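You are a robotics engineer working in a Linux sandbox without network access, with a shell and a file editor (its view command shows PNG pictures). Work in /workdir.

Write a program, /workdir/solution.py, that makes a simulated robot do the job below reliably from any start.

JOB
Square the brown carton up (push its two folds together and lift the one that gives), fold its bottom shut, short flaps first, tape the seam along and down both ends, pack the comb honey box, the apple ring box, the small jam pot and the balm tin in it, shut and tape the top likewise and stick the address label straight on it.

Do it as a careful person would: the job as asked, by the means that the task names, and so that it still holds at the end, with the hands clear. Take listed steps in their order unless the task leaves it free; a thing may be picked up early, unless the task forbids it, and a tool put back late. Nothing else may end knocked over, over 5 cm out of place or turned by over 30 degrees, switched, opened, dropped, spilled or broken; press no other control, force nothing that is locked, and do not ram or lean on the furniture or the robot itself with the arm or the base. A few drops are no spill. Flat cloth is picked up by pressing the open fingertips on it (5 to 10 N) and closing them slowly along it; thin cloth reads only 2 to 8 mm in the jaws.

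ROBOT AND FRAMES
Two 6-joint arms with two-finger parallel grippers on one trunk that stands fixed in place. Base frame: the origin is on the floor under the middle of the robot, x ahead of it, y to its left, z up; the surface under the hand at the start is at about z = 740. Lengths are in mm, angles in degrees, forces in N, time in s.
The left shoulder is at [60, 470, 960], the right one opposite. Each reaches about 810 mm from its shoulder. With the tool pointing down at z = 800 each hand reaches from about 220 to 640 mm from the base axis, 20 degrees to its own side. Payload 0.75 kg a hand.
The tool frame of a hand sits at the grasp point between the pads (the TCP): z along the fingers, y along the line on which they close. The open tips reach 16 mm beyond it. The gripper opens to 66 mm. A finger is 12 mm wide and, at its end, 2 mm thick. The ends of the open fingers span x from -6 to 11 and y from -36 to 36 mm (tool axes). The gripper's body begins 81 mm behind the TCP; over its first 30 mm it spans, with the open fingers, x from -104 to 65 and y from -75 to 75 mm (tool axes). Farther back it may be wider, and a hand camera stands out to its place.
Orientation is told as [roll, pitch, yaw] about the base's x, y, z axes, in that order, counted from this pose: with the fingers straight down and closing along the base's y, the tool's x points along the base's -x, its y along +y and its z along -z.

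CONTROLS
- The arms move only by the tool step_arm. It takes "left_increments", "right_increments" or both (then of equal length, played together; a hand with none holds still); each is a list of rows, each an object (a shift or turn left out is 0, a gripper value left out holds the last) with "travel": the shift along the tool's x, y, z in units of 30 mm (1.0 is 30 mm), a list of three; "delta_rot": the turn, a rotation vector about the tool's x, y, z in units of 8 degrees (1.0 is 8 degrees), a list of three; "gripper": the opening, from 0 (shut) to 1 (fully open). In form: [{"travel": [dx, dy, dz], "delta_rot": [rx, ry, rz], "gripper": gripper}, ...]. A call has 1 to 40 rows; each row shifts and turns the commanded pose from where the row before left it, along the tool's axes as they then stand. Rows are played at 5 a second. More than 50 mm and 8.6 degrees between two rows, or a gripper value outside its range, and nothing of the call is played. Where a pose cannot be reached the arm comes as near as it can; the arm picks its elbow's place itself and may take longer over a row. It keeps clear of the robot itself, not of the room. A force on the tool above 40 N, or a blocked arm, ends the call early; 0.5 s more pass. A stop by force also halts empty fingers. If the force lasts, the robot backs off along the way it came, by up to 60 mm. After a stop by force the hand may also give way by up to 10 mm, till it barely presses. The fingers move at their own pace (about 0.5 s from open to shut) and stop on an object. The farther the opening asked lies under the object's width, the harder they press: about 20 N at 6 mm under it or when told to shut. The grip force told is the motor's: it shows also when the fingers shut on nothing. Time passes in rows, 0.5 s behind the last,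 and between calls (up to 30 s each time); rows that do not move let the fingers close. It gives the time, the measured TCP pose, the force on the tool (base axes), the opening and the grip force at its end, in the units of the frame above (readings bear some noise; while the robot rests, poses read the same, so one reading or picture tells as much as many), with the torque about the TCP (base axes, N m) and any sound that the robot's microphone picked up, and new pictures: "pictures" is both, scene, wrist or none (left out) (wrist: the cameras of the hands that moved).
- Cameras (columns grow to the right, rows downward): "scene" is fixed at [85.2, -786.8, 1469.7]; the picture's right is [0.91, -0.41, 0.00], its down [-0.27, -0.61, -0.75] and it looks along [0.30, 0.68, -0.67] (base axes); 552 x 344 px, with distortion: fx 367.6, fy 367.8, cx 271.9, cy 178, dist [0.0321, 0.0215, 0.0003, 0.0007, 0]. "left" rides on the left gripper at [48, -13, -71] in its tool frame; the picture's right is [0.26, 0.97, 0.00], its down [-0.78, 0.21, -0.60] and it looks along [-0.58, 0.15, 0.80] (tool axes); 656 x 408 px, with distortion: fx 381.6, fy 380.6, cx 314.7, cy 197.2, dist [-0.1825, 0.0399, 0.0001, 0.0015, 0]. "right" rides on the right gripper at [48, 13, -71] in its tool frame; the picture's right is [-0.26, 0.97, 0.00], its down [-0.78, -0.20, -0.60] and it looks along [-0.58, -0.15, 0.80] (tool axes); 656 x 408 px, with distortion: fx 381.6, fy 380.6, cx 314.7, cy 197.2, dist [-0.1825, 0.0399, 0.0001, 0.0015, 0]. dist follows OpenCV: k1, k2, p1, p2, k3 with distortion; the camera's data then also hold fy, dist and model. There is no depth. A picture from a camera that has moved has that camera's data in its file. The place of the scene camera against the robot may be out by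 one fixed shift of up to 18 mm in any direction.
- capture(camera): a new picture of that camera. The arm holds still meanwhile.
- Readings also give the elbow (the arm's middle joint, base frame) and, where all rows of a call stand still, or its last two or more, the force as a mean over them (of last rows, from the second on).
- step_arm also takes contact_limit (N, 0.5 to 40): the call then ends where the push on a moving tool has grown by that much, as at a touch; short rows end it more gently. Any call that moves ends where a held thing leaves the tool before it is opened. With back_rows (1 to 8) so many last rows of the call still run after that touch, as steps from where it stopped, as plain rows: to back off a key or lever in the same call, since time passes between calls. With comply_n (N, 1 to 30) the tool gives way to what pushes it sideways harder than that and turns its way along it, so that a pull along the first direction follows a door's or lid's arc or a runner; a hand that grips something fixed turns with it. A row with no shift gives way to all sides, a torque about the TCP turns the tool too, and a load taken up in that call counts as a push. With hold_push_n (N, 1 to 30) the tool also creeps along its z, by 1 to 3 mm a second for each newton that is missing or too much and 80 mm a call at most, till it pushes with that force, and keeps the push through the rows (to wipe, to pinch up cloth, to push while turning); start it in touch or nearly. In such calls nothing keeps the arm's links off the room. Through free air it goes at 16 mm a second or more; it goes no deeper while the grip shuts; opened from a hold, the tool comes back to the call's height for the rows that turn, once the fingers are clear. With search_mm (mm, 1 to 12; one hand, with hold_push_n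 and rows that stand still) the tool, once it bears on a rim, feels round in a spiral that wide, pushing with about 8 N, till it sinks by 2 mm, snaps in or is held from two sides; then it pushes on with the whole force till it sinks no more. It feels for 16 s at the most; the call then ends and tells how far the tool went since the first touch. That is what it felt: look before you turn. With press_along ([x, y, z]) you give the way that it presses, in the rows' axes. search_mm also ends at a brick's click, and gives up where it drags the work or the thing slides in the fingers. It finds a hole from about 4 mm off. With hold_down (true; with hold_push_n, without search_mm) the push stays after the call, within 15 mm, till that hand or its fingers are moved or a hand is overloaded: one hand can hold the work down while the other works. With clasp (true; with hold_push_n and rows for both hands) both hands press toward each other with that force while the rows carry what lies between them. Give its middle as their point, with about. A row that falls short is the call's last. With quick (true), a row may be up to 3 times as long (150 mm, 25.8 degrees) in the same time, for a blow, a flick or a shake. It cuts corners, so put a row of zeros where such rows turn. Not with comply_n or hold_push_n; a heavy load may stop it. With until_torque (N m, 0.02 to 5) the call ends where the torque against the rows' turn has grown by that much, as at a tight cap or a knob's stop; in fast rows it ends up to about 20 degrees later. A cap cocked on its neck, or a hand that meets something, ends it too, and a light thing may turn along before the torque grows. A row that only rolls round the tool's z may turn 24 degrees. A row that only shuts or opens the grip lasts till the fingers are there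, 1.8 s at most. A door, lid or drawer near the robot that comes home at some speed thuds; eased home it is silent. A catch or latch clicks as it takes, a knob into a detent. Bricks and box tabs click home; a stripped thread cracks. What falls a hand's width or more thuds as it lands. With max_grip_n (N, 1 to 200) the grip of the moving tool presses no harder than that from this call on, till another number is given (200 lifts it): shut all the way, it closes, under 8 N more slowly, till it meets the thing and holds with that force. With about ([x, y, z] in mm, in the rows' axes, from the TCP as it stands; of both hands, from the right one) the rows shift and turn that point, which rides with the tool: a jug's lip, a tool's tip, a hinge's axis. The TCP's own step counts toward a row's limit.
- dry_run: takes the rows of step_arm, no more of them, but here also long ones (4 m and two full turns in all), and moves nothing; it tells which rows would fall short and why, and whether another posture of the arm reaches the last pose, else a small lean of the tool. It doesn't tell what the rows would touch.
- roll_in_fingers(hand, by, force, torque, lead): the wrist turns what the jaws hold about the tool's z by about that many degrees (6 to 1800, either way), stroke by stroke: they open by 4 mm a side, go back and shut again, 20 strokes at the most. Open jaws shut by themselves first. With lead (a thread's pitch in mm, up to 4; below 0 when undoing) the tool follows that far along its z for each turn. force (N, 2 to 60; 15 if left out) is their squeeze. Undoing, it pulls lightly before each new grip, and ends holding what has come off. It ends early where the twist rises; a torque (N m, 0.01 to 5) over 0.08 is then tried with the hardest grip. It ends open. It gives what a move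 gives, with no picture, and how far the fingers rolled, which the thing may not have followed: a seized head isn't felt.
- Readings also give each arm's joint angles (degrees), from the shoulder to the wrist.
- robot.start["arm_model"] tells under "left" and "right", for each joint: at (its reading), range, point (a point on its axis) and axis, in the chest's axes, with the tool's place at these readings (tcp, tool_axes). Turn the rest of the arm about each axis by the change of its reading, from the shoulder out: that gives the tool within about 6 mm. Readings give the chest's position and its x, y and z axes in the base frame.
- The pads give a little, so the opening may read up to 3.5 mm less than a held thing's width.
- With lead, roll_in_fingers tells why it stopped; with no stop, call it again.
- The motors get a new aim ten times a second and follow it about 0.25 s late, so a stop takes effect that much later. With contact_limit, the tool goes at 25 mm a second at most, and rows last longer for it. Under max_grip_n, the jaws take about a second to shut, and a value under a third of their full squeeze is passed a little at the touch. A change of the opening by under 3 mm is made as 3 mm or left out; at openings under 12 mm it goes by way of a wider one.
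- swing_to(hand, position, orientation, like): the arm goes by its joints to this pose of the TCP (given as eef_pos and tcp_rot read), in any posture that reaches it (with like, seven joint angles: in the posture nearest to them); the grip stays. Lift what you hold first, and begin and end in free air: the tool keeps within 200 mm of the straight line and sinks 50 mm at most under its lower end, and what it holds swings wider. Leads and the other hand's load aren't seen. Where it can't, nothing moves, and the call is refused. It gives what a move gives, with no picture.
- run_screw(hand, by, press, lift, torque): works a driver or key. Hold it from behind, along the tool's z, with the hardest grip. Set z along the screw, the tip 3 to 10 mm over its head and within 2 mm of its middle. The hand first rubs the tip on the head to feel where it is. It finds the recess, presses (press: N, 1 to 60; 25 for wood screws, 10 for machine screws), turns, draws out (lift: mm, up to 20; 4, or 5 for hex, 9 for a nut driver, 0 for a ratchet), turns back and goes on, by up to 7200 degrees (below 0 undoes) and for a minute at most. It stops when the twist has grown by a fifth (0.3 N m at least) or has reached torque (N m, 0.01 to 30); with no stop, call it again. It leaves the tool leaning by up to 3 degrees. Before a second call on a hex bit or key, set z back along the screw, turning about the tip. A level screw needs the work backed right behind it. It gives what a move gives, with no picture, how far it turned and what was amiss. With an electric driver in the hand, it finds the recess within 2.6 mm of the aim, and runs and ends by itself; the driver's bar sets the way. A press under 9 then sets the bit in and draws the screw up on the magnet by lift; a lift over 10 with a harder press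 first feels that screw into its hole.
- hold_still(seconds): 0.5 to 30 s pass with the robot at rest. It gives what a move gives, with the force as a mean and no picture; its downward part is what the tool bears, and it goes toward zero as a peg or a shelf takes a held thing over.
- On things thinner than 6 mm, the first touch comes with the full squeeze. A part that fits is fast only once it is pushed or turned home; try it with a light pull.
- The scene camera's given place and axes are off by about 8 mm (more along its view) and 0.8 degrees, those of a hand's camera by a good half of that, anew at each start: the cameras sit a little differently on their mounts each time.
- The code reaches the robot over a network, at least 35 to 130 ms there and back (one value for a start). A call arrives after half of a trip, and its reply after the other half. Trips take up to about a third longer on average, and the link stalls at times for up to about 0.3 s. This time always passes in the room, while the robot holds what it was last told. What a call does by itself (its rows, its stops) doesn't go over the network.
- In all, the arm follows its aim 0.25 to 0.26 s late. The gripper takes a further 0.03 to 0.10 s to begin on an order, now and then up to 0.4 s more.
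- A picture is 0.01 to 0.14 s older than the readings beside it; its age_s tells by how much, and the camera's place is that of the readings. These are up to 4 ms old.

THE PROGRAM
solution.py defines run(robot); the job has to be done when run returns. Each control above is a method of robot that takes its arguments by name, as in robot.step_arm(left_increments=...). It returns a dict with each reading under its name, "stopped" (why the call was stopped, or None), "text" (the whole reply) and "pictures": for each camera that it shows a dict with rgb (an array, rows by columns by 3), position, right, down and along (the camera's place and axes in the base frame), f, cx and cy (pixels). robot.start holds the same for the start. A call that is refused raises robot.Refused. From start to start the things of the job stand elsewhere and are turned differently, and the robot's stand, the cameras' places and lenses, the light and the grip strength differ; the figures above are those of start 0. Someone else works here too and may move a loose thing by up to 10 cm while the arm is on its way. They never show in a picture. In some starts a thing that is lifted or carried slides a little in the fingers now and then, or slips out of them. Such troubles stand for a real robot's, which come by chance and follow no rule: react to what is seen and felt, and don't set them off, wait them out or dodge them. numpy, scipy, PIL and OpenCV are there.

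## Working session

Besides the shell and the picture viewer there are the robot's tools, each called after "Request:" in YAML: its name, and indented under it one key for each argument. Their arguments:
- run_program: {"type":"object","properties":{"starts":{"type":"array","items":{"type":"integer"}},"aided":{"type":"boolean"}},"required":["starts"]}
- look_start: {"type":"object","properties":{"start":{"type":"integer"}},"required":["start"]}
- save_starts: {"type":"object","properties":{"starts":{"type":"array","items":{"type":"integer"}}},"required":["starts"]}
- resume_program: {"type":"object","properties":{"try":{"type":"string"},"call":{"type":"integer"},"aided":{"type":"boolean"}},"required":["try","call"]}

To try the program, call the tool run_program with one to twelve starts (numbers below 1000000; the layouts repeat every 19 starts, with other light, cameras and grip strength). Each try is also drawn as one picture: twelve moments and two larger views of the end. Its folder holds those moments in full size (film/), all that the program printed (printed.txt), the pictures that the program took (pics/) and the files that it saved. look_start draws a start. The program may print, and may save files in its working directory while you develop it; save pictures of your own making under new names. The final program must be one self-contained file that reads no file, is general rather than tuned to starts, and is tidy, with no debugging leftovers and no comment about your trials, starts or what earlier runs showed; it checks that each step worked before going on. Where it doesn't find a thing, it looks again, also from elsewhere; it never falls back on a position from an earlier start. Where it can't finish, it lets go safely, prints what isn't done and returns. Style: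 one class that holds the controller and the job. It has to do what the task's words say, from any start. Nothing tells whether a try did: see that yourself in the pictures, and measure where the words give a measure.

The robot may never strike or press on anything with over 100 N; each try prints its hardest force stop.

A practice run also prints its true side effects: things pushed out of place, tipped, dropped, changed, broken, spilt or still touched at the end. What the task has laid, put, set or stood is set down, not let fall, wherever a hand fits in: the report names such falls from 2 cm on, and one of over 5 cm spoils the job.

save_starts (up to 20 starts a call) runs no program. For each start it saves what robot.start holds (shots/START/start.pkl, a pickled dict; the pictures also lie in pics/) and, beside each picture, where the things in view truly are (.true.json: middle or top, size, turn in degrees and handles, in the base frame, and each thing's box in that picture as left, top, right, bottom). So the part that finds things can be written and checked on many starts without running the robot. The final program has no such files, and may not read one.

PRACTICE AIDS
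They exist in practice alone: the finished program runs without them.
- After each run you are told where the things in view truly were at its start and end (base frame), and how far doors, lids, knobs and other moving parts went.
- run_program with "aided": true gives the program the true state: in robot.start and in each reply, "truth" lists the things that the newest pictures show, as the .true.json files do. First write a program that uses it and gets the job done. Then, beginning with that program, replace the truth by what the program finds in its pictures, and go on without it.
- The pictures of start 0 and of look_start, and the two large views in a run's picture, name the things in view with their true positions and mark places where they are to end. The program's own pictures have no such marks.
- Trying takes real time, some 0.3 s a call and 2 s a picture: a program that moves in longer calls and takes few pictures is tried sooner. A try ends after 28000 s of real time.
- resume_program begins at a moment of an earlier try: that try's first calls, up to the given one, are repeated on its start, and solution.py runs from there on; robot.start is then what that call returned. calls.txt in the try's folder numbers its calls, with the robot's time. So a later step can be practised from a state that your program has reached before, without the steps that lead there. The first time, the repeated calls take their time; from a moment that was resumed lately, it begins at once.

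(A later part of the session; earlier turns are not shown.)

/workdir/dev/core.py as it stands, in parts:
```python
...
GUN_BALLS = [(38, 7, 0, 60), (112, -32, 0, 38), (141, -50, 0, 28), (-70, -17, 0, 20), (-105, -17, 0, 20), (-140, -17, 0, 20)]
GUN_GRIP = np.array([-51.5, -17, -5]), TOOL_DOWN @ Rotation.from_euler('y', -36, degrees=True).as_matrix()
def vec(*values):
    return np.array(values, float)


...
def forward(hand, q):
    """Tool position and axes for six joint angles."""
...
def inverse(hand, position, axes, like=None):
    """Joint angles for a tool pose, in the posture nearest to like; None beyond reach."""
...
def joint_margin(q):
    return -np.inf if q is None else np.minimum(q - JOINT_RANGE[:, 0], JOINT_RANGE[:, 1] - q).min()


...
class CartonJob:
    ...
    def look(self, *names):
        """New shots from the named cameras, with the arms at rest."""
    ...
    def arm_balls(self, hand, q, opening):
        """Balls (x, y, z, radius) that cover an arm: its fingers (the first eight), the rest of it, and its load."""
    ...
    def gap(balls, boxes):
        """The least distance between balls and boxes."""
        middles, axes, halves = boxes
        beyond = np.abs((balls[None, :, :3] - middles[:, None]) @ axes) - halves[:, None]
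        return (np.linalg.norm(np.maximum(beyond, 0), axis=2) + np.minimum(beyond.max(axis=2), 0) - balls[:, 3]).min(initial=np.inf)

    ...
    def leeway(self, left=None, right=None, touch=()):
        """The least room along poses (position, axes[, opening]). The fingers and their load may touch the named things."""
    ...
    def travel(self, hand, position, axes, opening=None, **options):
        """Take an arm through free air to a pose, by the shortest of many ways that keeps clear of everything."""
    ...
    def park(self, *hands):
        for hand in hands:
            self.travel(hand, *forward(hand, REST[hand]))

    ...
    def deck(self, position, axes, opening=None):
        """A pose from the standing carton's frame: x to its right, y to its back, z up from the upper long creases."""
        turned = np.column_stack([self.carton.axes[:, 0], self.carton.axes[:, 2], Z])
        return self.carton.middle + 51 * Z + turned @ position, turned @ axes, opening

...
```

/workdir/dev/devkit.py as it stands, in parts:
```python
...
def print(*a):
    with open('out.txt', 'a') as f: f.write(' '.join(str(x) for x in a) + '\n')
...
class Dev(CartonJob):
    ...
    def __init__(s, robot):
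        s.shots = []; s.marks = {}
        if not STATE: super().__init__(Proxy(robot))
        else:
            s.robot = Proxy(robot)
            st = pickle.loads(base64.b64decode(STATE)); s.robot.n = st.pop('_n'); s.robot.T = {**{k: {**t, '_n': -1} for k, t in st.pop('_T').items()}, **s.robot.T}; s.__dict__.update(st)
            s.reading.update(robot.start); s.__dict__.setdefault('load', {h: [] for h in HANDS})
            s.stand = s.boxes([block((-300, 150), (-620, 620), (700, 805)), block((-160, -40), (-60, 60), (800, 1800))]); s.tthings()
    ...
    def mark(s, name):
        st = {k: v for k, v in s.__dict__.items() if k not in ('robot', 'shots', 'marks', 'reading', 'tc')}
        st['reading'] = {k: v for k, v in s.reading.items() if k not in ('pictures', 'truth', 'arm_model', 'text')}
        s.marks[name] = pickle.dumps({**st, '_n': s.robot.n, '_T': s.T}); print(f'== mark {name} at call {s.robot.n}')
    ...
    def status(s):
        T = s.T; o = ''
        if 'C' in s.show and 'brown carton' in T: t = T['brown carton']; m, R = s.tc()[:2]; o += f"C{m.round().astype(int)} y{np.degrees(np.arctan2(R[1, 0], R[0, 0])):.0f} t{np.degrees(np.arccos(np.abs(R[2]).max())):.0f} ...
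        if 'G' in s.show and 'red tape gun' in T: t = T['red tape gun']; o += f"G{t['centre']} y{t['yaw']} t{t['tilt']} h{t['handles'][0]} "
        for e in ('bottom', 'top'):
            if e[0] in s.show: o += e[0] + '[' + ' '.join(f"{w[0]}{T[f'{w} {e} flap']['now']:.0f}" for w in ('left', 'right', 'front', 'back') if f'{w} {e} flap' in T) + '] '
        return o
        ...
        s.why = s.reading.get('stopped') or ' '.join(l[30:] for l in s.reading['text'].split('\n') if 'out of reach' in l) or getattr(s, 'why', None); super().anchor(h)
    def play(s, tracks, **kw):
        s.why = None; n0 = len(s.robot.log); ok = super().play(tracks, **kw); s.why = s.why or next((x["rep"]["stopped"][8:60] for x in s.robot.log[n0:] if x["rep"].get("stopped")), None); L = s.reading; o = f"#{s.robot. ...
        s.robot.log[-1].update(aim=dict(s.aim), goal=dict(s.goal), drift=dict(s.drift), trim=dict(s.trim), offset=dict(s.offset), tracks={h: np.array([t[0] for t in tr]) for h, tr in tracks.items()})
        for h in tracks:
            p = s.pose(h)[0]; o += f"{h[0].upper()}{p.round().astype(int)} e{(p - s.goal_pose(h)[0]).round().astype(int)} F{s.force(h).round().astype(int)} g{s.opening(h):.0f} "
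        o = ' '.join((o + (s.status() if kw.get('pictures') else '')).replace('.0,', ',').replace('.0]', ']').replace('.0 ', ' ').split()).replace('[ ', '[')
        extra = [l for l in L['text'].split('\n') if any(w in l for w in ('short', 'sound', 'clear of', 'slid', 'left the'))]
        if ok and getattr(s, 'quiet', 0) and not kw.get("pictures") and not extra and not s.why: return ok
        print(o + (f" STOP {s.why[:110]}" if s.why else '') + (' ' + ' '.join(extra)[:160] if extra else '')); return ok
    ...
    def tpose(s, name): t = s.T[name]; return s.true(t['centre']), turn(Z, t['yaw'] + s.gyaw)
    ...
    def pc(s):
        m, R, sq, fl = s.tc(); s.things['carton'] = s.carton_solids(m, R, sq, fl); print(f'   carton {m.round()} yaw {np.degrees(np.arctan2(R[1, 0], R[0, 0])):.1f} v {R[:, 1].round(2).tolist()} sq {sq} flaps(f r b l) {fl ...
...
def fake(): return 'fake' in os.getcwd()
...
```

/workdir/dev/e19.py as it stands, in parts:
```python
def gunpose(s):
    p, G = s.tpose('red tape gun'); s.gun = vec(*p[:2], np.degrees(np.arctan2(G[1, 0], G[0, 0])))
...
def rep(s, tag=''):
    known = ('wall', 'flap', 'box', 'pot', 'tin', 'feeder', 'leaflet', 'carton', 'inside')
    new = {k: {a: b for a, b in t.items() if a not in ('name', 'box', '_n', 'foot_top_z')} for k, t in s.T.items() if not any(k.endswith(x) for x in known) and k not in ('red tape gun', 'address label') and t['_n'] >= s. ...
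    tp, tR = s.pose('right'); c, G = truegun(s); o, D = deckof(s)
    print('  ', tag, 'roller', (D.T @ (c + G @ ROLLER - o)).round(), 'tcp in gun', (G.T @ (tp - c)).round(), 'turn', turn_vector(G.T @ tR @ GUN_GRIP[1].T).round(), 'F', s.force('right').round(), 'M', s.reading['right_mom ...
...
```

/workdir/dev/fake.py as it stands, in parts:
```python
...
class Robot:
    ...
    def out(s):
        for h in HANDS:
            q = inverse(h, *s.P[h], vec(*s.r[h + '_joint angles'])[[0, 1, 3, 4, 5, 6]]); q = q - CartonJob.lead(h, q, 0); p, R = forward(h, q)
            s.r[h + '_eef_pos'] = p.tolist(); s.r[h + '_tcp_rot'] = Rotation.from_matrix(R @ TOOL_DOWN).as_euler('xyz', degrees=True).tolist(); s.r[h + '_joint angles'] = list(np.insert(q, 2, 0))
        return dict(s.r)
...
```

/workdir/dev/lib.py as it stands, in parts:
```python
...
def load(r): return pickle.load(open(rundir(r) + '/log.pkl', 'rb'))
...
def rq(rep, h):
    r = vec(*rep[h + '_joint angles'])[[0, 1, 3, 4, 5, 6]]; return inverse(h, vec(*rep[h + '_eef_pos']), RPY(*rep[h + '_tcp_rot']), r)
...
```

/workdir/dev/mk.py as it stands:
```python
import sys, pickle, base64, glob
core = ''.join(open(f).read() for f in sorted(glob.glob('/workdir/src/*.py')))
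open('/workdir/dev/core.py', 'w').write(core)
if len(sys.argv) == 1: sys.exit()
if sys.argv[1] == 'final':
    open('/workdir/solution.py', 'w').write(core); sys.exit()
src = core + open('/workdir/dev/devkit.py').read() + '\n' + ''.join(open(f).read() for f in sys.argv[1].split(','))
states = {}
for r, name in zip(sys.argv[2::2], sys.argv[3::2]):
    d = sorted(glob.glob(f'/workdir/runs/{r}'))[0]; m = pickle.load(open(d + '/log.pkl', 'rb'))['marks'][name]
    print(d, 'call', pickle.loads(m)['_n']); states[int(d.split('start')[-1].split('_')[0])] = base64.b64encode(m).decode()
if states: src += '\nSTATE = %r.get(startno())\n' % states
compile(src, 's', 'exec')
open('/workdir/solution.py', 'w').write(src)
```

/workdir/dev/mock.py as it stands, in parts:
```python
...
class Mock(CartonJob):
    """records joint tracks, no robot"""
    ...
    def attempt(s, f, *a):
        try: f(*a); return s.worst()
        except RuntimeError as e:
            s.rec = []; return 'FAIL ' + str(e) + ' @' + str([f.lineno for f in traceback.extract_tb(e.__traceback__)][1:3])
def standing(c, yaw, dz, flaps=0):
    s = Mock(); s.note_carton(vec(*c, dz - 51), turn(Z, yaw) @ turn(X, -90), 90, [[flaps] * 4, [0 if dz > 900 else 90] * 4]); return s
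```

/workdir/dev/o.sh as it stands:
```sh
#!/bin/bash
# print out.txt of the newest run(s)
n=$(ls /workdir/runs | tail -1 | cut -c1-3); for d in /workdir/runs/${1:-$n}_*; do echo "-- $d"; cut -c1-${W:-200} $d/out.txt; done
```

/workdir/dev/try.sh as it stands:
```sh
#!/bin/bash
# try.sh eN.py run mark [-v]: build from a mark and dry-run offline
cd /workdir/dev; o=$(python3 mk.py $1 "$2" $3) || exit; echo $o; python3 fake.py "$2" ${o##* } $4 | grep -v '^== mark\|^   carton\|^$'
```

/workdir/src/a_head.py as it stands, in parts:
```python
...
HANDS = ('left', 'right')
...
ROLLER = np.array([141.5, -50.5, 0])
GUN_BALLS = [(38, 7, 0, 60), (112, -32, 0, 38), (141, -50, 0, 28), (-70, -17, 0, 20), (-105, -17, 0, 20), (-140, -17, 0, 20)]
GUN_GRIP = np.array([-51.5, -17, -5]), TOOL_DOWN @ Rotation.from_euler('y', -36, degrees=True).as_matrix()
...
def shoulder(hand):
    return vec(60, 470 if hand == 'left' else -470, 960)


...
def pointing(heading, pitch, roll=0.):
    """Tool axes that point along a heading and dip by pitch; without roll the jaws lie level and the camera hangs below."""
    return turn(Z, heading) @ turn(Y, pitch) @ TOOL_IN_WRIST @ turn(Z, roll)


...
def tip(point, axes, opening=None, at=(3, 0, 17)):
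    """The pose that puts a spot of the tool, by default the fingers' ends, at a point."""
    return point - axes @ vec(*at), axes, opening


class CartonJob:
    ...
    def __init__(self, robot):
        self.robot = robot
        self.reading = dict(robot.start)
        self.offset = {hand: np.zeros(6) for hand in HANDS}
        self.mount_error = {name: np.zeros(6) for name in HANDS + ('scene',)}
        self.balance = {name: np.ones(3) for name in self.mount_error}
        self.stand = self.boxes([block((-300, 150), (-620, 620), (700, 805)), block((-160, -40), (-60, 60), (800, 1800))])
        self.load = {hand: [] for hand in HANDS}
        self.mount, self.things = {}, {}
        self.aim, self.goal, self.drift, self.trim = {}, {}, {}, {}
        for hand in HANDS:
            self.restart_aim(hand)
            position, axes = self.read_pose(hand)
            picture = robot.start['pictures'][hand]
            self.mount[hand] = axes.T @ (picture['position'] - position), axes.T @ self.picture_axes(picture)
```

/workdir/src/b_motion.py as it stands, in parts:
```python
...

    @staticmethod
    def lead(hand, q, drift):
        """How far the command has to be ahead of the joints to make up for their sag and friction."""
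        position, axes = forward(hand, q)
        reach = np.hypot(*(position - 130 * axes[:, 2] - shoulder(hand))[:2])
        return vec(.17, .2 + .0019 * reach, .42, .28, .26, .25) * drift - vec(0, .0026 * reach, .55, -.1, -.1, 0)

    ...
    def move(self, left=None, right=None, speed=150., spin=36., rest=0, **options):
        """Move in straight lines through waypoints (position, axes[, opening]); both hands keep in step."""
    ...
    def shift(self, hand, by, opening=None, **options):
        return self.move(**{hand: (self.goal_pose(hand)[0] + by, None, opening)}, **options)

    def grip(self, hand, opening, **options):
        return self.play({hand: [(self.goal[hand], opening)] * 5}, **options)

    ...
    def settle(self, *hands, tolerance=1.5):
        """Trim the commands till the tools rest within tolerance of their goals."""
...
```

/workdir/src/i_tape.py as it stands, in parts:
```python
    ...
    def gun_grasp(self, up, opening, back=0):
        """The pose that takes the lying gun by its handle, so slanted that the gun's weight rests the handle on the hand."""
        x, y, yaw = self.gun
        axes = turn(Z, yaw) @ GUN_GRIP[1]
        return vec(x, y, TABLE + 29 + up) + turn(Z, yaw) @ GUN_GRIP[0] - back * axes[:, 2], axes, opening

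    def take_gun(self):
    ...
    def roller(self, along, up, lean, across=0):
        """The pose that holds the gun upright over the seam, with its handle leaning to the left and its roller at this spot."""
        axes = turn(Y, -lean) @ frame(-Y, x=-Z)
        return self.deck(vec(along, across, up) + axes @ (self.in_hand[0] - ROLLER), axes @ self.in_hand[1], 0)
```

```bash
cd /workdir; W=230 dev/o.sh 037
```

```text
-- /workdir/runs/037_start14
#3 4s L[366 177 1097] e[0 0 0] F[-1 0 -6] g66 R[350 -295 1100] e[-2 0 0] F[-8 -3 -5] g66 C[360 -297 747] y-62 t0 W2 b[l0 f0 b0]
#4 6s L[299 187 1013] e[0 -2 0] F[9 -6 2] g66 R[362 -534 1046] e[0 -1 0] F[10 0 2] g66 C[360 -297 747] y-62 t0 W2 b[l0 f0 b0]
#5 12s L[467 83 965] e[1 -1 -2] F[-10 4 1] g66 R[323 -529 969] e[2 -1 0] F[0 1 3] g66 C[360 -296 747] y-62 t0 W2 b[l0 f0 b0]
#6 15s L[288 118 1053] e[0 0 1] F[8 -4 0] g66 R[450 -271 930] e[1 -1 -1] F[-7 -2 1] g66 C[360 -297 747] y-62 t0 W2 b[l0 f0 b0]
#7 21s L[267 -65 977] e[2 0 -1] F[-2 9 -1] g66 R[276 -281 1001] e[0 -1 0] F[7 6 0] g66 C[360 -297 747] y-62 t0 W2 b[l0 f0 b0]
#8 26s L[296 11 978] e[-1 -1 0] F[-3 10 -2] g66 R[419 -400 944] e[1 0 0] F[-9 0 -2] g66 C[360 -297 747] y-62 t0 W2 b[l0 f0 b0]
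#9 31s L[423 54 986] e[1 -1 0] F[8 -8 1] g66 R[399 -282 945] e[0 0 -1] F[9 4 0] g66 C[360 -297 747] y-62 t0 W2 b[l0 f0 b0]
#10 35s L[479 99 920] e[0 0 -2] F[-10 5 0] g66 R[271 -523 925] e[1 0 2] F[6 -4 -2] g66 C[360 -297 747] y-62 t0 W2 b[l0 r-0 f0 b0]
flat [ 316.7 -222.   -62.4] (1313, 1790)
== mark seen at call 10
#20 60s L[251 -96 774] e[0 1 -1] F[0 -3 0] g50 R[459 -495 773] e[0 0 0] F[-1 0 0] g50 STOP ched as far as the arm can: row 1 (row 1: the arm would meet the robot's body; short by 6.0 mm and 0.0 degrees
#24 63s L[252 -99 772] e[0 -1 0] F[2 -5 0] g50 R[457 -489 770] e[0 0 0] F[-3 1 0] g50 C[355 -298 747] y-63 t0 W2 b[l0 r-0 f0 b0] STOP ched as far as the arm can: row 2 (row 2: the arm would meet the robot's body; short by 4.0 mm a
#27 66s L[253 -102 772] e[0 -2 1] F[2 -8 0] g50 R[457 -486 770] e[0 0 0] F[-3 -1 0] g50 C[355 -298 747] y-63 t0 W2 b[l0 r-0 f0 b0] STOP ched as far as the arm can: row 1 (row 1: the arm would meet the robot's body; short by 5.0 mm
#30 68s L[253 -102 772] e[0 0 0] F[-2 4 0] g50 R[456 -483 776] e[0 0 0] F[-3 0 -2] g50 C[355 -298 747] y-63 t0 W2 b[l0 r-0 f0 b0] STOP ched as far as the arm can: row 1 (row 1: the arm would meet the robot's body; short by 4.0 mm 
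#33 73s L[215 -29 932] e[-1 1 1] F[3 -10 -1] g50 R[492 -550 888] e[2 0 1] F[-7 3 -1] g50 C[355 -298 747] y-63 t0 W2 b[l0 r-0 f0 b0]
   carton [ 355. -298.  747.] yaw -62.8 sq 2.0 flaps(f r b l) [[0, 0, 0, 0], [0, 0, 0, 0]]
== mark open at call 33
Traceback (most recent call last):
  File "solution.py", line 985, in run
    try: exp(s)
         ~~~^^^
  File "solution.py", line 1016, in exp
    s.stand_up(place); s.look('scene'); s.mark('stood'); s.square_up(place); s.locate(); s.mark('square')
    ~~~~~~~~~~^^^^^^^
  File "solution.py", line 783, in stand_up
    self.travel('right', *poses[0])
    ~~~~~~~~~~~^^^^^^^^^^^^^^^^^^^^
  File "solution.py", line 674, in travel
    raise RuntimeError(f'the {hand} arm cannot reach {position.round()}')
RuntimeError: the right arm cannot reach [ 206. -374.  795.]

-- /workdir/runs/037_start18
#3 4s L[367 177 1098] e[1 0 1] F[0 -1 -5] g66 R[353 -295 1099] e[1 0 0] F[-11 -4 -6] g66 C[358 -280 747] y-90 t0 W2 b[l0 f0 b0]
#4 6s L[298 187 1014] e[-1 -2 1] F[6 -5 1] g66 R[363 -532 1047] e[2 1 1] F[9 1 2] g66 C[358 -280 747] y-90 t0 W2 b[l0 r-0 f0 b0]
#5 12s L[467 84 965] e[1 0 -2] F[-10 4 2] g66 R[322 -529 969] e[1 -1 0] F[2 -3 3] g66 C[358 -280 747] y-90 t0 W2 b[l0 r-0 f0 b0]
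#6 15s L[288 118 1053] e[-1 0 0] F[7 -4 -2] g66 R[451 -271 930] e[1 -1 -1] F[-11 -3 0] g66 C[358 -280 747] y-90 t0 W2 b[l0 r-0 f0 b0]
#7 21s L[265 -67 979] e[0 -2 1] F[-2 9 0] g66 R[277 -279 1002] e[1 1 1] F[7 5 1] g66 C[358 -280 747] y-90 t0 W2 b[l0 r-0 f0 b0]
#8 26s L[298 11 978] e[1 -1 -1] F[-4 9 -2] g66 R[418 -401 944] e[0 -1 0] F[-11 1 -1] g66 C[358 -280 747] y-90 t0 W2 b[l0 r-0 f0 b0]
#9 31s L[423 55 987] e[1 0 1] F[5 -6 -2] g66 R[399 -281 947] e[0 0 1] F[9 4 1] g66 C[358 -280 747] y-90 t0 W2 b[l0 r-0 f0 b0]
#10 35s L[479 99 921] e[0 -1 -1] F[-10 4 0] g66 R[271 -522 925] e[2 0 1] F[6 -4 -2] g66 C[358 -280 747] y-90 t0 W2 b[l0 r-0 f0 b0]
flat [ 353.6 -197.4  -90.3] (1511, 1902)
== mark seen at call 10
#22 63s L[360 -64 756] e[0 0 1] F[2 -1 0] g50 R[352 -495 758] e[0 0 0] F[-4 -1 -1] g50 C[354 -281 746] y-91 t0 W2 b[l0 r-0 f0 b0] STOP stopped in row 8 (left hand): the force on the tool passed its limit at 40 N (the readings are 
#23 68s L[362 -64 756] e[8 7 1] F[7 -1 -3] g50 R[354 -481 823] e[2 -6 1] F[-1 -8 -6] g50 C[355 -274 778] y-91 t0 W24 b[l0 r-0 f0 b0]
#24 75s L[361 -62 755] e[6 4 1] F[5 -2 -5] g50 R[355 -306 920] e[2 -5 0] F[-8 -9 0] g50 C[363 -232 834] y-89 t11 W131 b[l0 r-0 f0 b0]
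#27 80s L[354 17 913] e[-1 1 -2] F[8 -10 -2] g50 R[353 -378 1030] e[1 -2 1] F[0 1 -5] g50 C[382 -298 821] y-85 t0 W65 b[l-0 r0 f0 b0]
   carton [ 382. -298.  821.] yaw -85.0 sq 65.3 flaps(f r b l) [[0, 0, 0, 0], [0, 0, 0, 0]]
== mark open at call 27
== mark stood at call 34
#40 121s L[270 -4 959] e[1 -1 0] F[5 -8 -4] g0 R[454 -144 1064] e[-1 -2 -2] F[-14 -12 -9] g41 C[390 -210 876] y-69 t0 W91 b[l1 r0 f0 b1]
   carton [ 390. -210.  876.] yaw -68.6 sq 91.1 flaps(f r b l) [[0, 0, 1, 1], [1, 0, 0, 0]]
== mark square at call 40
#46 138s L[360 -170 1060] e[1 0 0] F[1 -2 -4] g40 R[408 -258 1059] e[1 -3 0] F[2 1 -6] g41 C[391 -212 876] y-69 t0 W89 b[l46 r47 f0 b1]
   carton [ 391. -212.  876.] yaw -68.6 sq 88.9 flaps(f r b l) [[0, 47, 1, 46], [0, 0, 0, 0]]
== mark creased at call 46
#65 186s L[370 -148 943] e[3 -5 30] F[-4 4 15] g28 R[430 -278 1017] e[1 -2 -2] F[-1 -1 -5] g0 C[406 -211 876] y-75 t0 W91 b[l90 r90 f90 b88]
   carton [ 406. -211.  876.] yaw -74.8 sq 90.9 flaps(f r b l) [[90, 90, 88, 90], [-5, 0, 0, 0]]
== mark shut at call 65
```

```bash
cd /workdir/dev && cat > t23.py <<'EOF'
from mock import *
D = load('037_start14')
for l in D['log']:
    if l['n'] in (17,18,19,20): print(l['n'], l['call'], l['rep'].get('text','')[:420].replace('\n',' | '), '\n')
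s = Mock()
l = [l for l in D['log'] if l['n']==20][0]
q = rq(l['rep'],'left'); print(q); b = s.arm_balls('left', q, 50)
for x in b: print(x.round(), round(s.gap(x[None], s.stand)))
EOF
python3 t23.py; cat lay.py
```

```text
17 step_arm clock: 57.3 | left_eef_pos: [254.1, -98.4, 780.3] | left_tcp_rot: [1.7, 20.1, 121.3] | left_ft_force: [0.1, -4.0, -4.6] | left_mean force: [1.1, -4.47, -4.66] | left_moment: [-0.18, -0.14, -0.01] | left_grip_width: 50.1 | left_grasp_force: 0.0 | left_joint angles: [72.1, 49.7, 0.0, 68.2, -4.3, 42.1, -164.3] | left_elbow: [142.0, 216.1, 1108.2] | right_eef_pos: [465.9, -497.6, 781.0] | right_tcp_rot: [1.1, 3.0, -59.1] | right_ft_force: [7.8, 

18 step_arm clock: 58.1 | left_eef_pos: [254.1, -98.9, 777.3] | left_tcp_rot: [1.9, 20.2, 121.3] | left_ft_force: [-1.8, 4.4, 2.3] | left_moment: [0.26, 0.05, 0.0] | left_grip_width: 50.1 | left_grasp_force: 0.1 | left_joint angles: [72.1, 50.1, 0.0, 68.2, -4.1, 41.6, -164.4] | left_elbow: [143.0, 214.9, 1107.2] | left hand out of reach, approached as far as the arm can: row 1 (row 1: the arm would meet the robot's body; short by 6.0 mm and 0.0 d 

19 swing_to clock: 58.9 | left_eef_pos: [253.5, -98.5, 776.7] | left_tcp_rot: [2.1, 20.0, 121.4] | left_ft_force: [-3.2, 6.9, -1.0] | left_moment: [-0.22, -0.13, -0.03] | left_grip_width: 50.1 | left_grasp_force: 0.1 | left_joint angles: [72.1, 50.2, 0.0, 68.2, -3.8, 41.8, -164.5] | left_elbow: [143.0, 214.9, 1107.2] | right_eef_pos: [463.7, -497.4, 772.3] | right_tcp_rot: [0.8, 3.1, -59.2] | right_ft_force: [-1.5, -0.2, 2.7] | right_moment: [0.01, 0.0 

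20 swing_to clock: 59.6 | left_eef_pos: [254.0, -98.4, 776.8] | left_tcp_rot: [1.9, 20.0, 121.3] | left_ft_force: [0.5, -3.0, -0.2] | left_moment: [0.16, 0.09, 0.04] | left_grip_width: 50.1 | left_grasp_force: 0.1 | left_joint angles: [72.1, 50.2, 0.0, 68.2, -4.1, 41.8, -164.5] | left_elbow: [143.0, 214.9, 1107.2] | right_eef_pos: [463.8, -496.9, 772.4] | right_tcp_rot: [0.9, 3.2, -59.2] | right_ft_force: [-0.6, 0.2, 0.2] | right_moment: [0.0, 0.14, -0 

[  72.    50.1   68.2   -4.    41.9 -164.5]
[280. -90. 767.   7.] 123
[280. -83. 784.  12.] 118
[282. -73. 807.  19.] 113
[278. -63. 833.  22.] 109
[ 234. -118.  768.    7.] 77
[ 228. -114.  786.   12.] 66
[ 220. -109.  809.   19.] 51
[ 215. -101.  835.   22.] 49
[286. -42. 863.  25.] 123
[194. -97. 867.  25.] 51
[238. -66. 875.  34.] 79
[ 259. -101.  880.   28.] 104
[199.  -1. 849.  29.] 37
[216. -28. 873.  26.] 69
[232. -52. 918.  38.] 101
[224. -37. 965.  42.] 134
[208.  14. 993.  40.] 157
[ 192.   64. 1022.   40.] 180
[ 175.  114. 1050.   40.] 182
[ 159.  165. 1078.   40.] 185
[ 143.  215. 1107.   40.] 199
from lib import *
import json, os
def layouts():
    out = {}
    for k in range(19):
        T = {}
        for f in glob.glob(f'/workdir/shots/{k}/**/*.true.json', recursive=True):
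            j = json.load(open(f)); j = j if isinstance(j, list) else j.get('things', j)
            for t in j: T[t['name'].replace('brown carton ', '')] = t
        for d in glob.glob(f'/workdir/runs/009_start{k}'):
            if os.path.exists(d + '/log.pkl'):
                L = pickle.load(open(d + '/log.pkl', 'rb'))['log']
                if len(L) > 10 and L[1]['n'] == 1 and 'T' in L[10]: T = {**L[10]['T'], **T}
        out[k] = T
    return out
if __name__ == '__main__':
    ims = []
    for k, T in layouts().items():
        im = np.full((175, 290, 3), 255, np.uint8); P = lambda p: np.round(np.c_[(400 - p[:, 1]) / 4, (800 - p[:, 0]) / 4] * 8).astype(np.int32)
        def rect(c, sz, yaw, col):
            cv2.polylines(im, [P(vec(*c[:2]) + (np.array([[-1, -1], [1, -1], [1, 1], [-1, 1]]) * vec(*sz[:2]) / 2) @ turn(Z, yaw)[:2, :2].T)], True, col, 1, cv2.LINE_AA, 3)
        for y in (0,): cv2.line(im, (100, 0), (100, 175), (220, 220, 220))
        cv2.line(im, (0, 162), (290, 162), (0, 0, 0)); cv2.line(im, (0, 100), (290, 100), (220, 220, 220))
        for n, t in T.items():
            if n == 'brown carton': rect(vec(*t['centre']) + turn(Z, t['yaw'])[:, 0] * 85, (410, 272), t['yaw'], (160, 100, 30)); rect(t['centre'], (240, 101), t['yaw'], (200, 170, 120))
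            elif 'size' in t and 'centre' in t: rect(t['centre'], t['size'], t['yaw'], {'red': (255, 0, 0), 'lab': (0, 0, 0), 'lea': (128, 128, 128), 'add': (150, 150, 150)}.get(n[:3], (0, 120, 255)))
        cv2.putText(im, str(k), (3, 14), 0, .5, (0, 0, 0)); cv2.rectangle(im, (0, 0), (289, 174), (0, 0, 0)); ims.append(im)
    save(tile(ims, 5))
```

View /workdir/runs/037_start14/film.png

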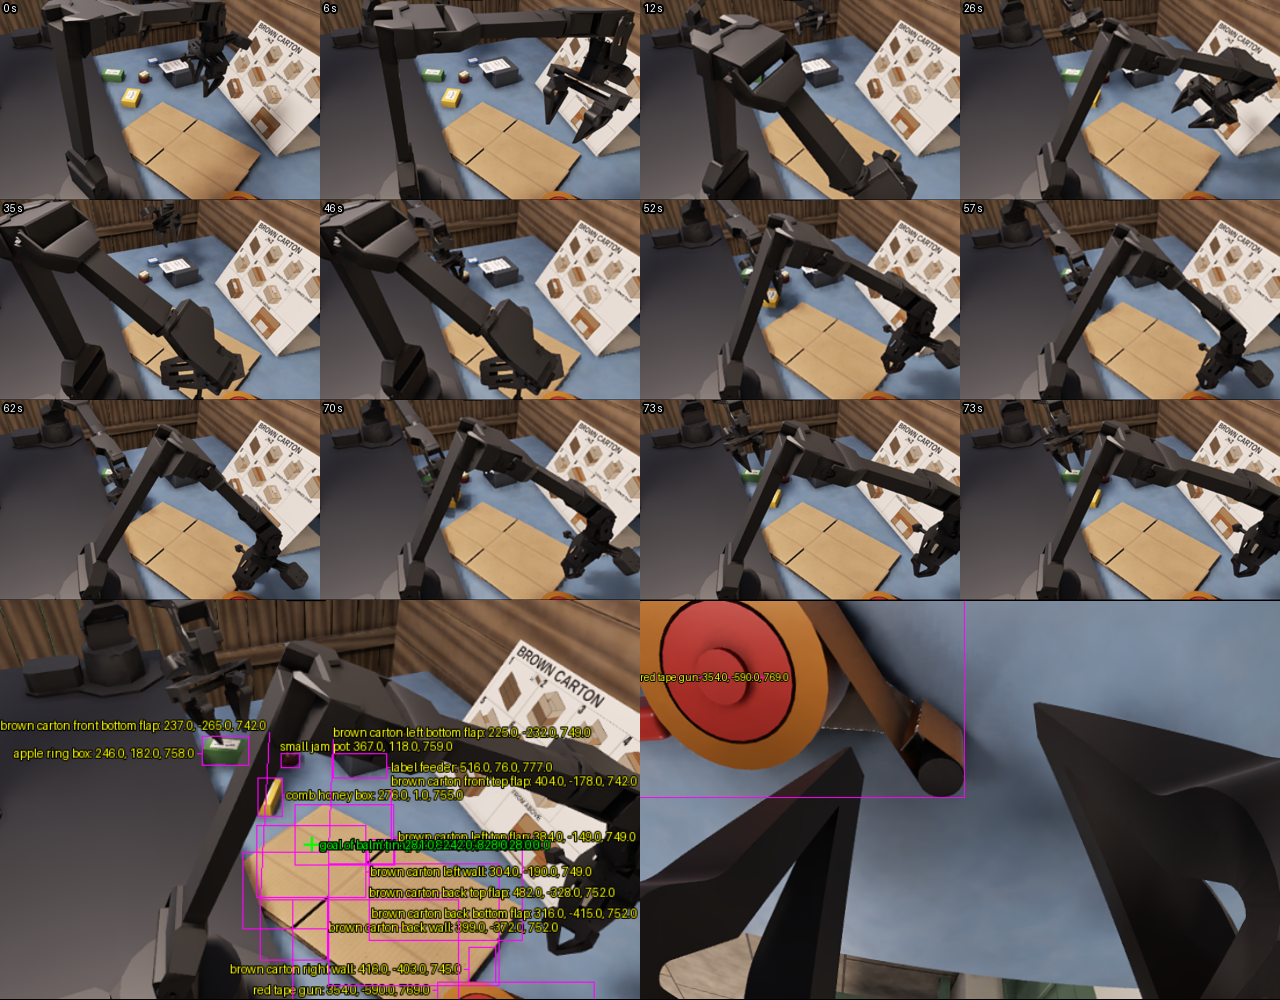

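```bash
cd /workdir/dev && python3 - <<'EOF'
import re
s=open('lay.py').read()
s=s.replace("for d in glob.glob(f'/workdir/runs/009_start{k}'):","for d in glob.glob(f'/workdir/runs/009_start{k}') + glob.glob(f'/workdir/runs/03[678]_start{k}'):").replace("if len(L) > 10 and L[1]['n'] == 1 and 'T' in L[10]: T = {**L[10]['T'], **T}","if L[1]['n'] == 1: T = {**L[min(10, len(L) - 1)]['T'], **T}")
open('lay.py','w').write(s)
EOF
python3 lay.py
```

```text
(no output)
```

View /workdir/v/m.png

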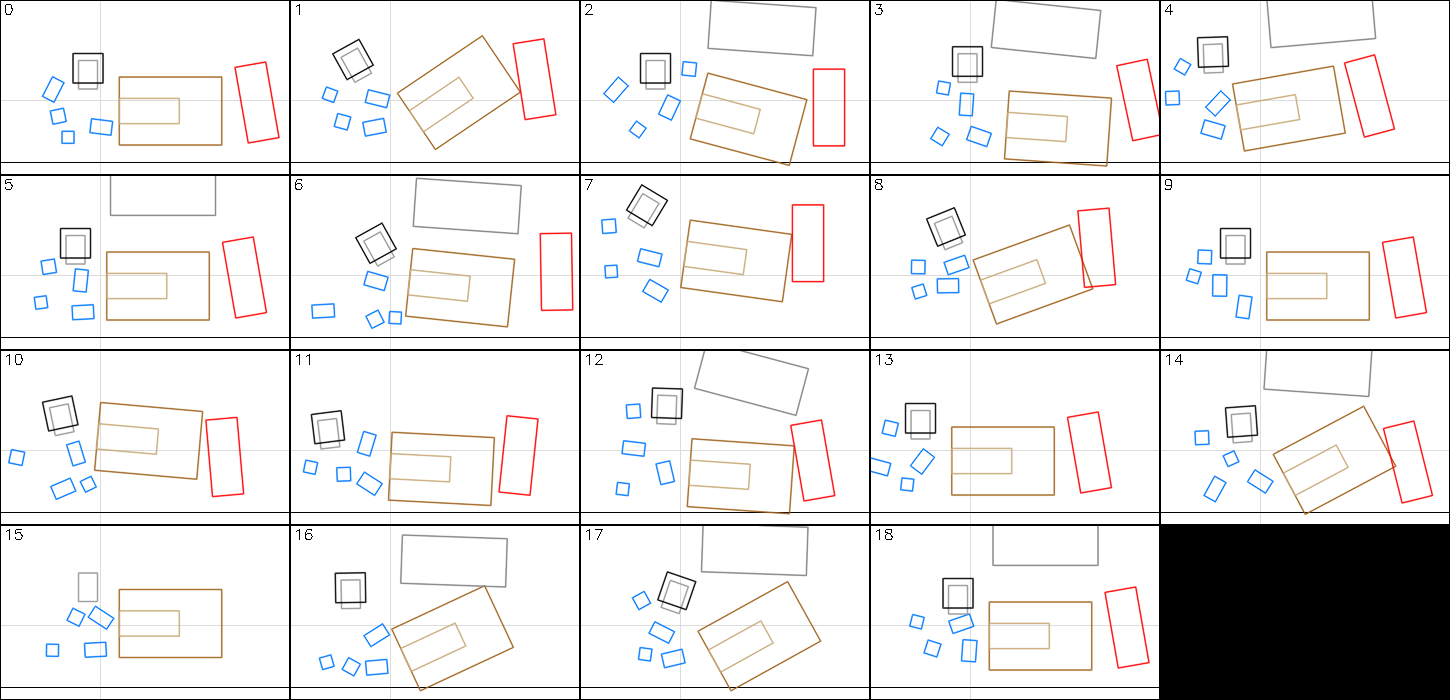

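```bash
cd /workdir/dev && cat > t24.py <<'EOF'
from mock import *
for r in ('027','028','029','030','031','032','033','034','035'):
    D = load(r + '_start24')
    for l in D['log']:
        if 'goal' not in l or 'right' not in l.get('tracks', {}) or l['rep']['right_grip_width'] > 26 or len(l['tracks']['right']) < 5: continue
        q = rq(l['rep'], 'right'); g = l['goal']['right']; p, R = forward('right', g); c = p + R @ ((vec(30, 0, 0) - GUN_GRIP[0]) @ GUN_GRIP[1]); cl = R.T @ (c - p)
        tq = np.array([(forward('right', g + d)[0] + forward('right', g + d)[1] @ cl - c)[2] for d in np.eye(6) * .1]) * 573
        print(r, l['n'], p.round(), 'err', (g + l['trim']['right'] - q).round(2).tolist(), 'lever', tq.round().astype(int).tolist(), 'dr', l['drift']['right'].round().astype(int).tolist(), vec(*l['rep']['right_ft_force']).round())
EOF
python3 t24.py | cut -c1-200 | awk 'NR<=22'
```

```text
027 83 [ 355. -600.  762.] err [-0.1, -0.14, 0.42, 0.35, -0.1, -0.33] lever [0, -372, -205, 30, -44, -2] dr [1, 1, 1, -1, -1, 1] [ 3. -2.  7.]
027 84 [ 356. -598.  872.] err [-0.13, -0.68, 0.06, 0.21, -0.17, -0.08] lever [0, -371, -285, 49, -44, -3] dr [1, -1, -1, -1, 1, 1] [ -0.  -0. -10.]
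027 85 [ 369. -443. 1144.] err [0.07, -0.3, -0.12, -0.34, 0.76, 0.1] lever [0, -346, -529, -60, 142, -14] dr [1, -1, 1, -1, -1, -1] [ 7.  1. -0.]
027 86 [ 369. -432. 1059.] err [0.14, 0.13, -0.07, -0.28, 0.75, -0.64] lever [0, -338, -471, -78, 214, -14] dr [1, 1, 1, -1, 1, 1] [-0. -2.  3.]
027 89 [ 368. -402. 1058.] err [0.4, -0.2, -0.2, -0.11, 0.48, -0.62] lever [0, -323, -437, -115, 190, -15] dr [1, 1, -1, 1, 1, -1] [-6. -7. -5.]
027 90 [ 368. -401. 1082.] err [-0.21, -0.48, -0.25, -0.96, 0.15, -0.07] lever [0, -323, -460, -124, 163, -14] dr [1, -1, -1, 1, -1, -1] [  1.   2. -13.]
027 91 [ 367. -391. 1106.] err [0.13, -0.11, -0.33, -0.77, 0.2, -0.28] lever [0, -319, -464, -141, 126, -14] dr [1, 1, -1, 1, 1, -1] [-5. -7. -8.]
027 92 [ 366. -342. 1104.] err [-0.06, -0.02, -0.12, -1.5, 0.34, 0.24] lever [0, -308, -411, -174, 121, -15] dr [1, 1, -1, 1, 1, -1] [-3. -8. -6.]
027 93 [ 363. -262. 1103.] err [-0.05, -0.25, -0.24, -1.03, 0.05, -0.54] lever [0, -325, -353, -192, 124, -16] dr [1, 1, -1, 1, 1, 0] [-3. -9. -6.]
028 83 [ 349. -611.  766.] err [-0.0, -0.37, 0.5, -0.38, -0.44, 0.81] lever [0, -348, -184, 37, 194, 9] dr [1, 1, -1, 1, 1, -1] [-3.  3.  5.]
028 84 [ 350. -606.  877.] err [-0.15, -0.62, -0.26, 0.03, 0.18, 0.35] lever [0, -344, -308, 111, 67, 8] dr [1, -1, -1, -1, 1, 1] [  0.   0. -12.]
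028 86 [ 365. -434. 1157.] err [0.12, -0.24, -0.17, 0.24, -0.37, -0.64] lever [0, -299, -447, -27, -150, -10] dr [-1, -1, 1, -1, -1, -1] [ 8. -0.  2.]
028 87 [ 364. -422. 1071.] err [-0.42, 0.23, -0.46, 0.54, -0.19, -1.4] lever [0, -296, -443, -44, -137, -10] dr [1, 1, 1, -1, -1, 1] [-1. -0.  0.]
028 92 [ 362. -393. 1070.] err [0.25, 0.16, -0.63, 0.09, -0.46, 0.62] lever [0, -293, -430, -71, -108, -11] dr [1, 1, -1, -1, 1, 1] [-5. -7. -9.]
028 94 [ 362. -392. 1095.] err [0.3, -0.22, -0.38, -0.58, -0.74, 1.39] lever [0, -294, -433, -70, -116, -11] dr [1, -1, -1, 1, 1, -1] [  2.  -3. -12.]
028 96 [ 362. -382. 1120.] err [0.42, 0.4, -0.48, 0.21, -0.3, 1.43] lever [0, -294, -429, -77, -114, -11] dr [1, 1, -1, -1, 1, 1] [-4. -8. -7.]
028 98 [ 359. -333. 1117.] err [0.64, 0.49, -0.27, 1.46, -0.79, 3.47] lever [0, -298, -405, -106, -80, -11] dr [1, 1, -1, -1, 1, 1] [ -1. -13.  -4.]
029 93 [ 355. -258. 1123.] err [-0.11, -0.03, -0.29, -1.05, -0.14, -1.14] lever [0, -266, -251, -184, 43, -49] dr [1, 1, -1, -1, 1, 0] [-4. -9. -9.]
029 97 [ 355. -258. 1105.] err [0.11, 0.18, -0.18, -0.49, 0.3, -0.39] lever [0, -265, -248, -183, 52, -49] dr [-1, 1, 1, -1, -1, 1] [-0.  1.  3.]
029 101 [ 354. -233. 1097.] err [0.01, 0.42, -0.24, 0.5, -0.13, 1.6] lever [0, -280, -240, -180, 59, -49] dr [1, 1, -1, 0, 1, 1] [-2. -9. -1.]
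029 105 [ 353. -204. 1090.] err [0.08, 0.3, -0.02, 0.65, -0.41, 2.13] lever [0, -300, -232, -178, 64, -49] dr [1, 1, -1, 1, 1, 1] [-2. -9.  1.]
029 107 [ 353. -202. 1133.] err [-0.15, -0.32, -0.49, -1.01, -0.04, -0.95] lever [0, -301, -239, -181, 42, -49] dr [1, -1, -1, 1, 1, -1] [  1.  -0. -10.]
```

```bash
cd /workdir && python3 - <<'EOF'
import re
p='src/a_head.py'; s=open(p).read()
s=s.replace("GUN_BALLS = [(38, 7, 0, 60), (112, -32, 0, 38), (141, -50, 0, 28), (-70, -17, 0, 20), (-105, -17, 0, 20), (-140, -17, 0, 20)]",
"GUN_BALLS = [(38, 33, 0, 38), (14, 12, 0, 38), (62, 12, 0, 38), (38, -18, 0, 38), (92, -22, 0, 35), (120, -38, 0, 32), (141, -50, 0, 28),\n             (-70, -17, 0, 20), (-105, -17, 0, 20), (-140, -17, 0, 20)]")
s=s.replace("        self.mount, self.things = {}, {}\n","        self.mount, self.things, self.in_hand = {}, {}, None\n")
open(p,'w').write(s)
p='src/b_motion.py'; s=open(p).read()
old=s[s.index("    @staticmethod\n    def lead"):s.index("    def play")]
new='''    def lead(self, hand, q, drift):
        """How far the command has to be ahead of the joints to make up for their sag and friction."""
        position, axes = forward(hand, q)
        reach = np.hypot(*(position - 130 * axes[:, 2] - shoulder(hand))[:2])
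        ahead = vec(.17, .2 + .0019 * reach, .42, .28, .26, .25) * drift - vec(0, .0026 * reach, .55, -.1, -.1, 0)
        if hand == 'right' and self.in_hand:
            weight = (30 * X - self.in_hand[0]) @ self.in_hand[1]
            heights = [(p + r @ weight)[2] for p, r in (forward(hand, q + nudge) for nudge in np.eye(6))]
            ahead += vec(0, .06, .05, .27, .2, .2) * (heights - (position + axes @ weight)[2])
        return ahead

'''
s=s.replace(old,new); open(p,'w').write(s)
p='dev/fake.py'; s=open(p).read()
s=s.replace("CartonJob.lead(h, q, 0)","CartonJob.lead(SimpleNamespace(in_hand=None), h, q, 0)"); open(p,'w').write(s)
p='dev/devkit.py'; s=open(p).read()
s=s.replace("s.__dict__.setdefault('load', {h: [] for h in HANDS})","s.__dict__.setdefault('load', {h: [] for h in HANDS}); s.__dict__.setdefault('in_hand', None)"); open(p,'w').write(s)
p='src/i_tape.py'; s=open(p).read()
s+='''
    def put_gun_back(self):
        self.travel('right', *self.gun_grasp(90, 0))
        self.move(right=self.gun_grasp(25, 0), rest=1)
        self.settle('right')
        self.move(right=self.gun_grasp(-5, 0), speed=30)
        self.in_hand, self.load['right'] = None, []
        self.move(right=self.gun_grasp(0, 30), speed=10)
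        self.grip('right', 50)
        self.move(right=self.gun_grasp(90, 50), speed=80)

    def tape_seam(self):
        """Roll the tape up the right wall, along the seam and down the left wall, and part it by drawing the gun off."""
        def roll(*spots, **options):
            self.move(right=[self.roller(*spot) for spot in spots], **options)

        far_end = (-60, 2, 18), (-112, 4, 28), (-122, 22, 34), (-142, 18, 40), (-150, -5, 45), (-150, -20, 47)
        holds = [self.deck(*tip(vec(along, 68, 2), pointing(heading, pitch, spin), 0))
                 for along in (-70, -40) for heading in (-15, -25, -35, -45) for pitch in (15, 25, 35) for spin in (-120, -60, 0, 60)]
        hold = max(holds, key=lambda hold: self.leeway(hold, [self.roller(*spot) for spot in far_end + ((-130, -50, 47),)], ['carton']))
        self.travel('right', *self.roller(165, 50, 12))
        roll((152, -35, 12), rest=1)
        self.settle('right')
        self.probe()
        roll((114, -35, 12), (118, -12, 12), speed=30)
        self.probe()
        roll((140, -2, 12), (138, 18, 12), (124, 26, 12), (110, 22, 12), (110, 2, 12), (0, 2, 12), speed=40)
        self.probe()
        self.shift('left', 60 * Z)
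        self.travel('left', hold[0] + 35 * Z, *hold[1:])
        self.move((hold[0] - 22 * Z, *hold[1:]), speed=50)
        self.probe()
        roll(*far_end, speed=40)
        self.probe()
        roll((-116, -20, 47), speed=30)
        self.probe()
        roll((-116, -50, 47), speed=30)
        self.probe()
        roll((-155, -45, 47), (-160, 20, 45), (-130, 110, 30), speed=60)
        self.shift('left', 70 * Z)
'''
open(p,'w').write(s)
EOF
cat > dev/e21.py <<'EOF'
def probe(s): s.look('left', 'scene'); rep(s); s.pc()
Dev.probe = probe
def exp(s):
    s.show = ''; s.quiet = True; gunpose(s)
    s.take_gun(); s.mark('gun'); s.tape_seam(); s.look('left', 'scene'); s.mark('taped'); s.park('left'); s.put_gun_back(); s.look('left', 'right', 'scene'); print(s.gun, s.tpose('red tape gun')[0]); s.mark('back')
EOF
dev/try.sh e19.py,e21.py 037_start18 shut
```

```text
/workdir/runs/037_start18 call 65
    roller [ 464.    1. -158.] tcp in gun [107. 265. 325.] turn [ 120.   -7. -116.] F [-1. -1. -5.] M [-0.2, -0.11, -0.18] e [-2. -2.  9.] n 79 
    roller [ 464.    1. -158.] tcp in gun [105. 299. 355.] turn [ 121.   -7. -116.] F [-1. -1. -5.] M [-0.2, -0.11, -0.18] e [-0. -2. 15.] n 81 
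    roller [ 464.    1. -159.] tcp in gun [ 97. 421. 356.] turn [ 119.   -8. -116.] F [-1. -1. -5.] M [-0.2, -0.11, -0.18] e [3. 2. 4.] n 83 
    roller [ 464.    1. -159.] tcp in gun [ 97. 421. 356.] turn [ 119.   -8. -116.] F [-1. -1. -5.] M [-0.2, -0.11, -0.18] e [3. 2. 4.] n 87 
    roller [ 464.    2. -160.] tcp in gun [ 70. 684. 274.] turn [ 99. -40. -94.] F [-1. -1. -5.] M [-0.2, -0.11, -0.18] e [ 0.  1. -0.] n 90 
    roller [ 464.    2. -160.] tcp in gun [ 74. 646. 293.] turn [101. -39. -94.] F [-1. -1. -5.] M [-0.2, -0.11, -0.18] e [ 2. -4. 18.] n 92 
    roller [ 464.    2. -160.] tcp in gun [ 75. 648. 240.] turn [ 99. -40. -94.] F [-1. -1. -5.] M [-0.2, -0.11, -0.18] e [ 3.  0. -5.] n 94 
Traceback (most recent call last):
  File "/workdir/solution.py", line 1030, in run
    try: exp(s)
         ~~~^^^
  File "/workdir/solution.py", line 1083, in exp
    s.take_gun(); s.mark('gun'); s.tape_seam(); s.look('left', 'scene'); s.mark('taped'); s.park('left'); s.put_gun_back(); s.look('left', 'right', 'scene'); print(s.gun, s.tpose('red tape gun')[0]);                                  ~~~~~~~~~~~^^
  File "/workdir/solution.py", line 930, in tape_seam
    roll((-155, -45, 47), (-160, 20, 45), (-130, 110, 30), speed=60)
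    ~~~~^^^^^^^^^^^^^^^^^^^^^^^^^^^^^^^^^^^^^^^^^^^^^^^^^^^^^^^^^^^^
  File "/workdir/solution.py", line 906, in roll
    self.move(right=[self.roller(*spot) for spot in spots], **options)
    ~~~~~~~~~^^^^^^^^^^^^^^^^^^^^^^^^^^^^^^^^^^^^^^^^^^^^^^^^^^^^^^^^^
  File "/workdir/solution.py", line 281, in move
    raise RuntimeError(f'the {hand} arm cannot reach {here[hand][0].round()}')
RuntimeError: the right arm cannot reach [ 340.   53. 1084.]
```

```bash
cd /workdir/dev && cat > t25.py <<'EOF'
from mock import *
for c, yaw in (((406,-211),-75),((385,-205),-70),((370,-215),-70)):
  for dz in (927, 842):
    s = standing(c, yaw, dz, 90); o = []
    for p in [(165,50,12),(152,-35,12),(-122,22,34),(-142,18,40),(-150,-5,45),(-150,-20,47),(-116,-50,47),(-148,-48,47),(-148,-10,42),(-140,30,32),(-110,110,15)]:
        q = inverse('right', *s.roller(*p)[:2]); o.append(None if q is None else (round(q[2]), round(joint_margin(q))))
    print(c, dz, o)
EOF
python3 t25.py
```

```text
(406, -211) 927 [(106, 3), (121, 19), (56, 37), (39, 28), (29, 20), (29, 18), (56, 29), (38, 20), (39, 26), (49, 35), (58, 34)]
(406, -211) 842 [(122, 14), (133, 45), (71, 41), (57, 30), (48, 21), (46, 18), (64, 24), (49, 17), (55, 26), (67, 40), (79, 49)]
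(385, -205) 927 [(107, -5), (123, 9), (65, 39), (52, 33), (46, 29), (47, 27), (66, 35), (52, 28), (53, 33), (59, 38), (64, 35)]
(385, -205) 842 [(123, 3), (135, 43), (79, 45), (66, 36), (59, 28), (58, 25), (72, 29), (61, 23), (65, 31), (75, 45), (85, 49)]
(370, -215) 927 [(110, -3), (125, 7), (69, 41), (57, 36), (53, 33), (53, 31), (70, 37), (58, 31), (58, 36), (64, 40), (68, 37)]
(370, -215) 842 [(125, 0), (138, 40), (82, 48), (71, 38), (64, 30), (63, 27), (77, 31), (66, 26), (69, 34), (79, 47), (88, 50)]
```

```bash
cd /workdir && python3 - <<'EOF'
p='src/i_tape.py'; s=open(p).read()
s=s.replace("self.roller(165, 50, 12)","self.roller(165, 45, 24)").replace("roll((140, -2, 12), (138, 18, 12), (124, 26, 12), (110, 22, 12), (110, 2, 12), (0, 2, 12), speed=40)","roll((140, -2, 13), (138, 18, 16), (124, 26, 17), (110, 22, 17), (110, 2, 15), (0, 2, 15), speed=40)")
s=s.replace("roll((-155, -45, 47), (-160, 20, 45), (-130, 110, 30), speed=60)","roll((-148, -48, 47), (-148, -10, 42), (-142, 30, 32), (-110, 110, 15), speed=60)")
open(p,'w').write(s)
EOF
cd dev; python3 mk.py; cat > t25.py <<'EOF'
from mock import *
Mock.probe = lambda s: None
for c, yaw in (((406,-211),-75),((385,-205),-70),((370,-215),-70),((385,-205),-65)):
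  for dz in (927, 842):
    s = standing(c, yaw, dz, 90); s.goal['left'] = inverse('left', *s.deck(*tip(vec(-62,0,2), pointing(-12,30), 28))[:2]); s.load['right'] = [(*(vec(*ball[:3]) - GUN_GRIP[0]) @ GUN_GRIP[1], ball[3]) for ball in GUN_BALLS]
    print(c, yaw, dz, s.attempt(s.tape_seam))
EOF
python3 t25.py; cd ..; dev/try.sh e19.py,e21.py 037_start18 shut | grep -v roller
```

```text
(406, -211) -75 927 apart=3@906 llim=4@922 rq3=7@906 rlim=15@906
(406, -211) -75 842 FAIL the left arm cannot reach [ 459. -112.  831.] @[922, 281]
(385, -205) -70 927 rlim=6@906 llim=9@922 apart=12@906
(385, -205) -70 842 llim=1@922 rq5=2@906 lq5=11@920 apart=12@906
(370, -215) -70 927 rlim=4@906 llim=11@922 apart=12@906 lq5=14@920
(370, -215) -70 842 rq5=2@906 llim=2@922 lq5=10@920 apart=12@906
(385, -205) -65 927 FAIL the right arm cannot reach [ 447. -326. 1112.] @[913, 906]
(385, -205) -65 842 rq5=-3@906 lq5=5@920 llim=7@922 rlim=12@906 apart=12@906
/workdir/runs/037_start18 call 65
[ 385.5 -628.5    9.7] [ 385.5 -628.5  769. ]
```

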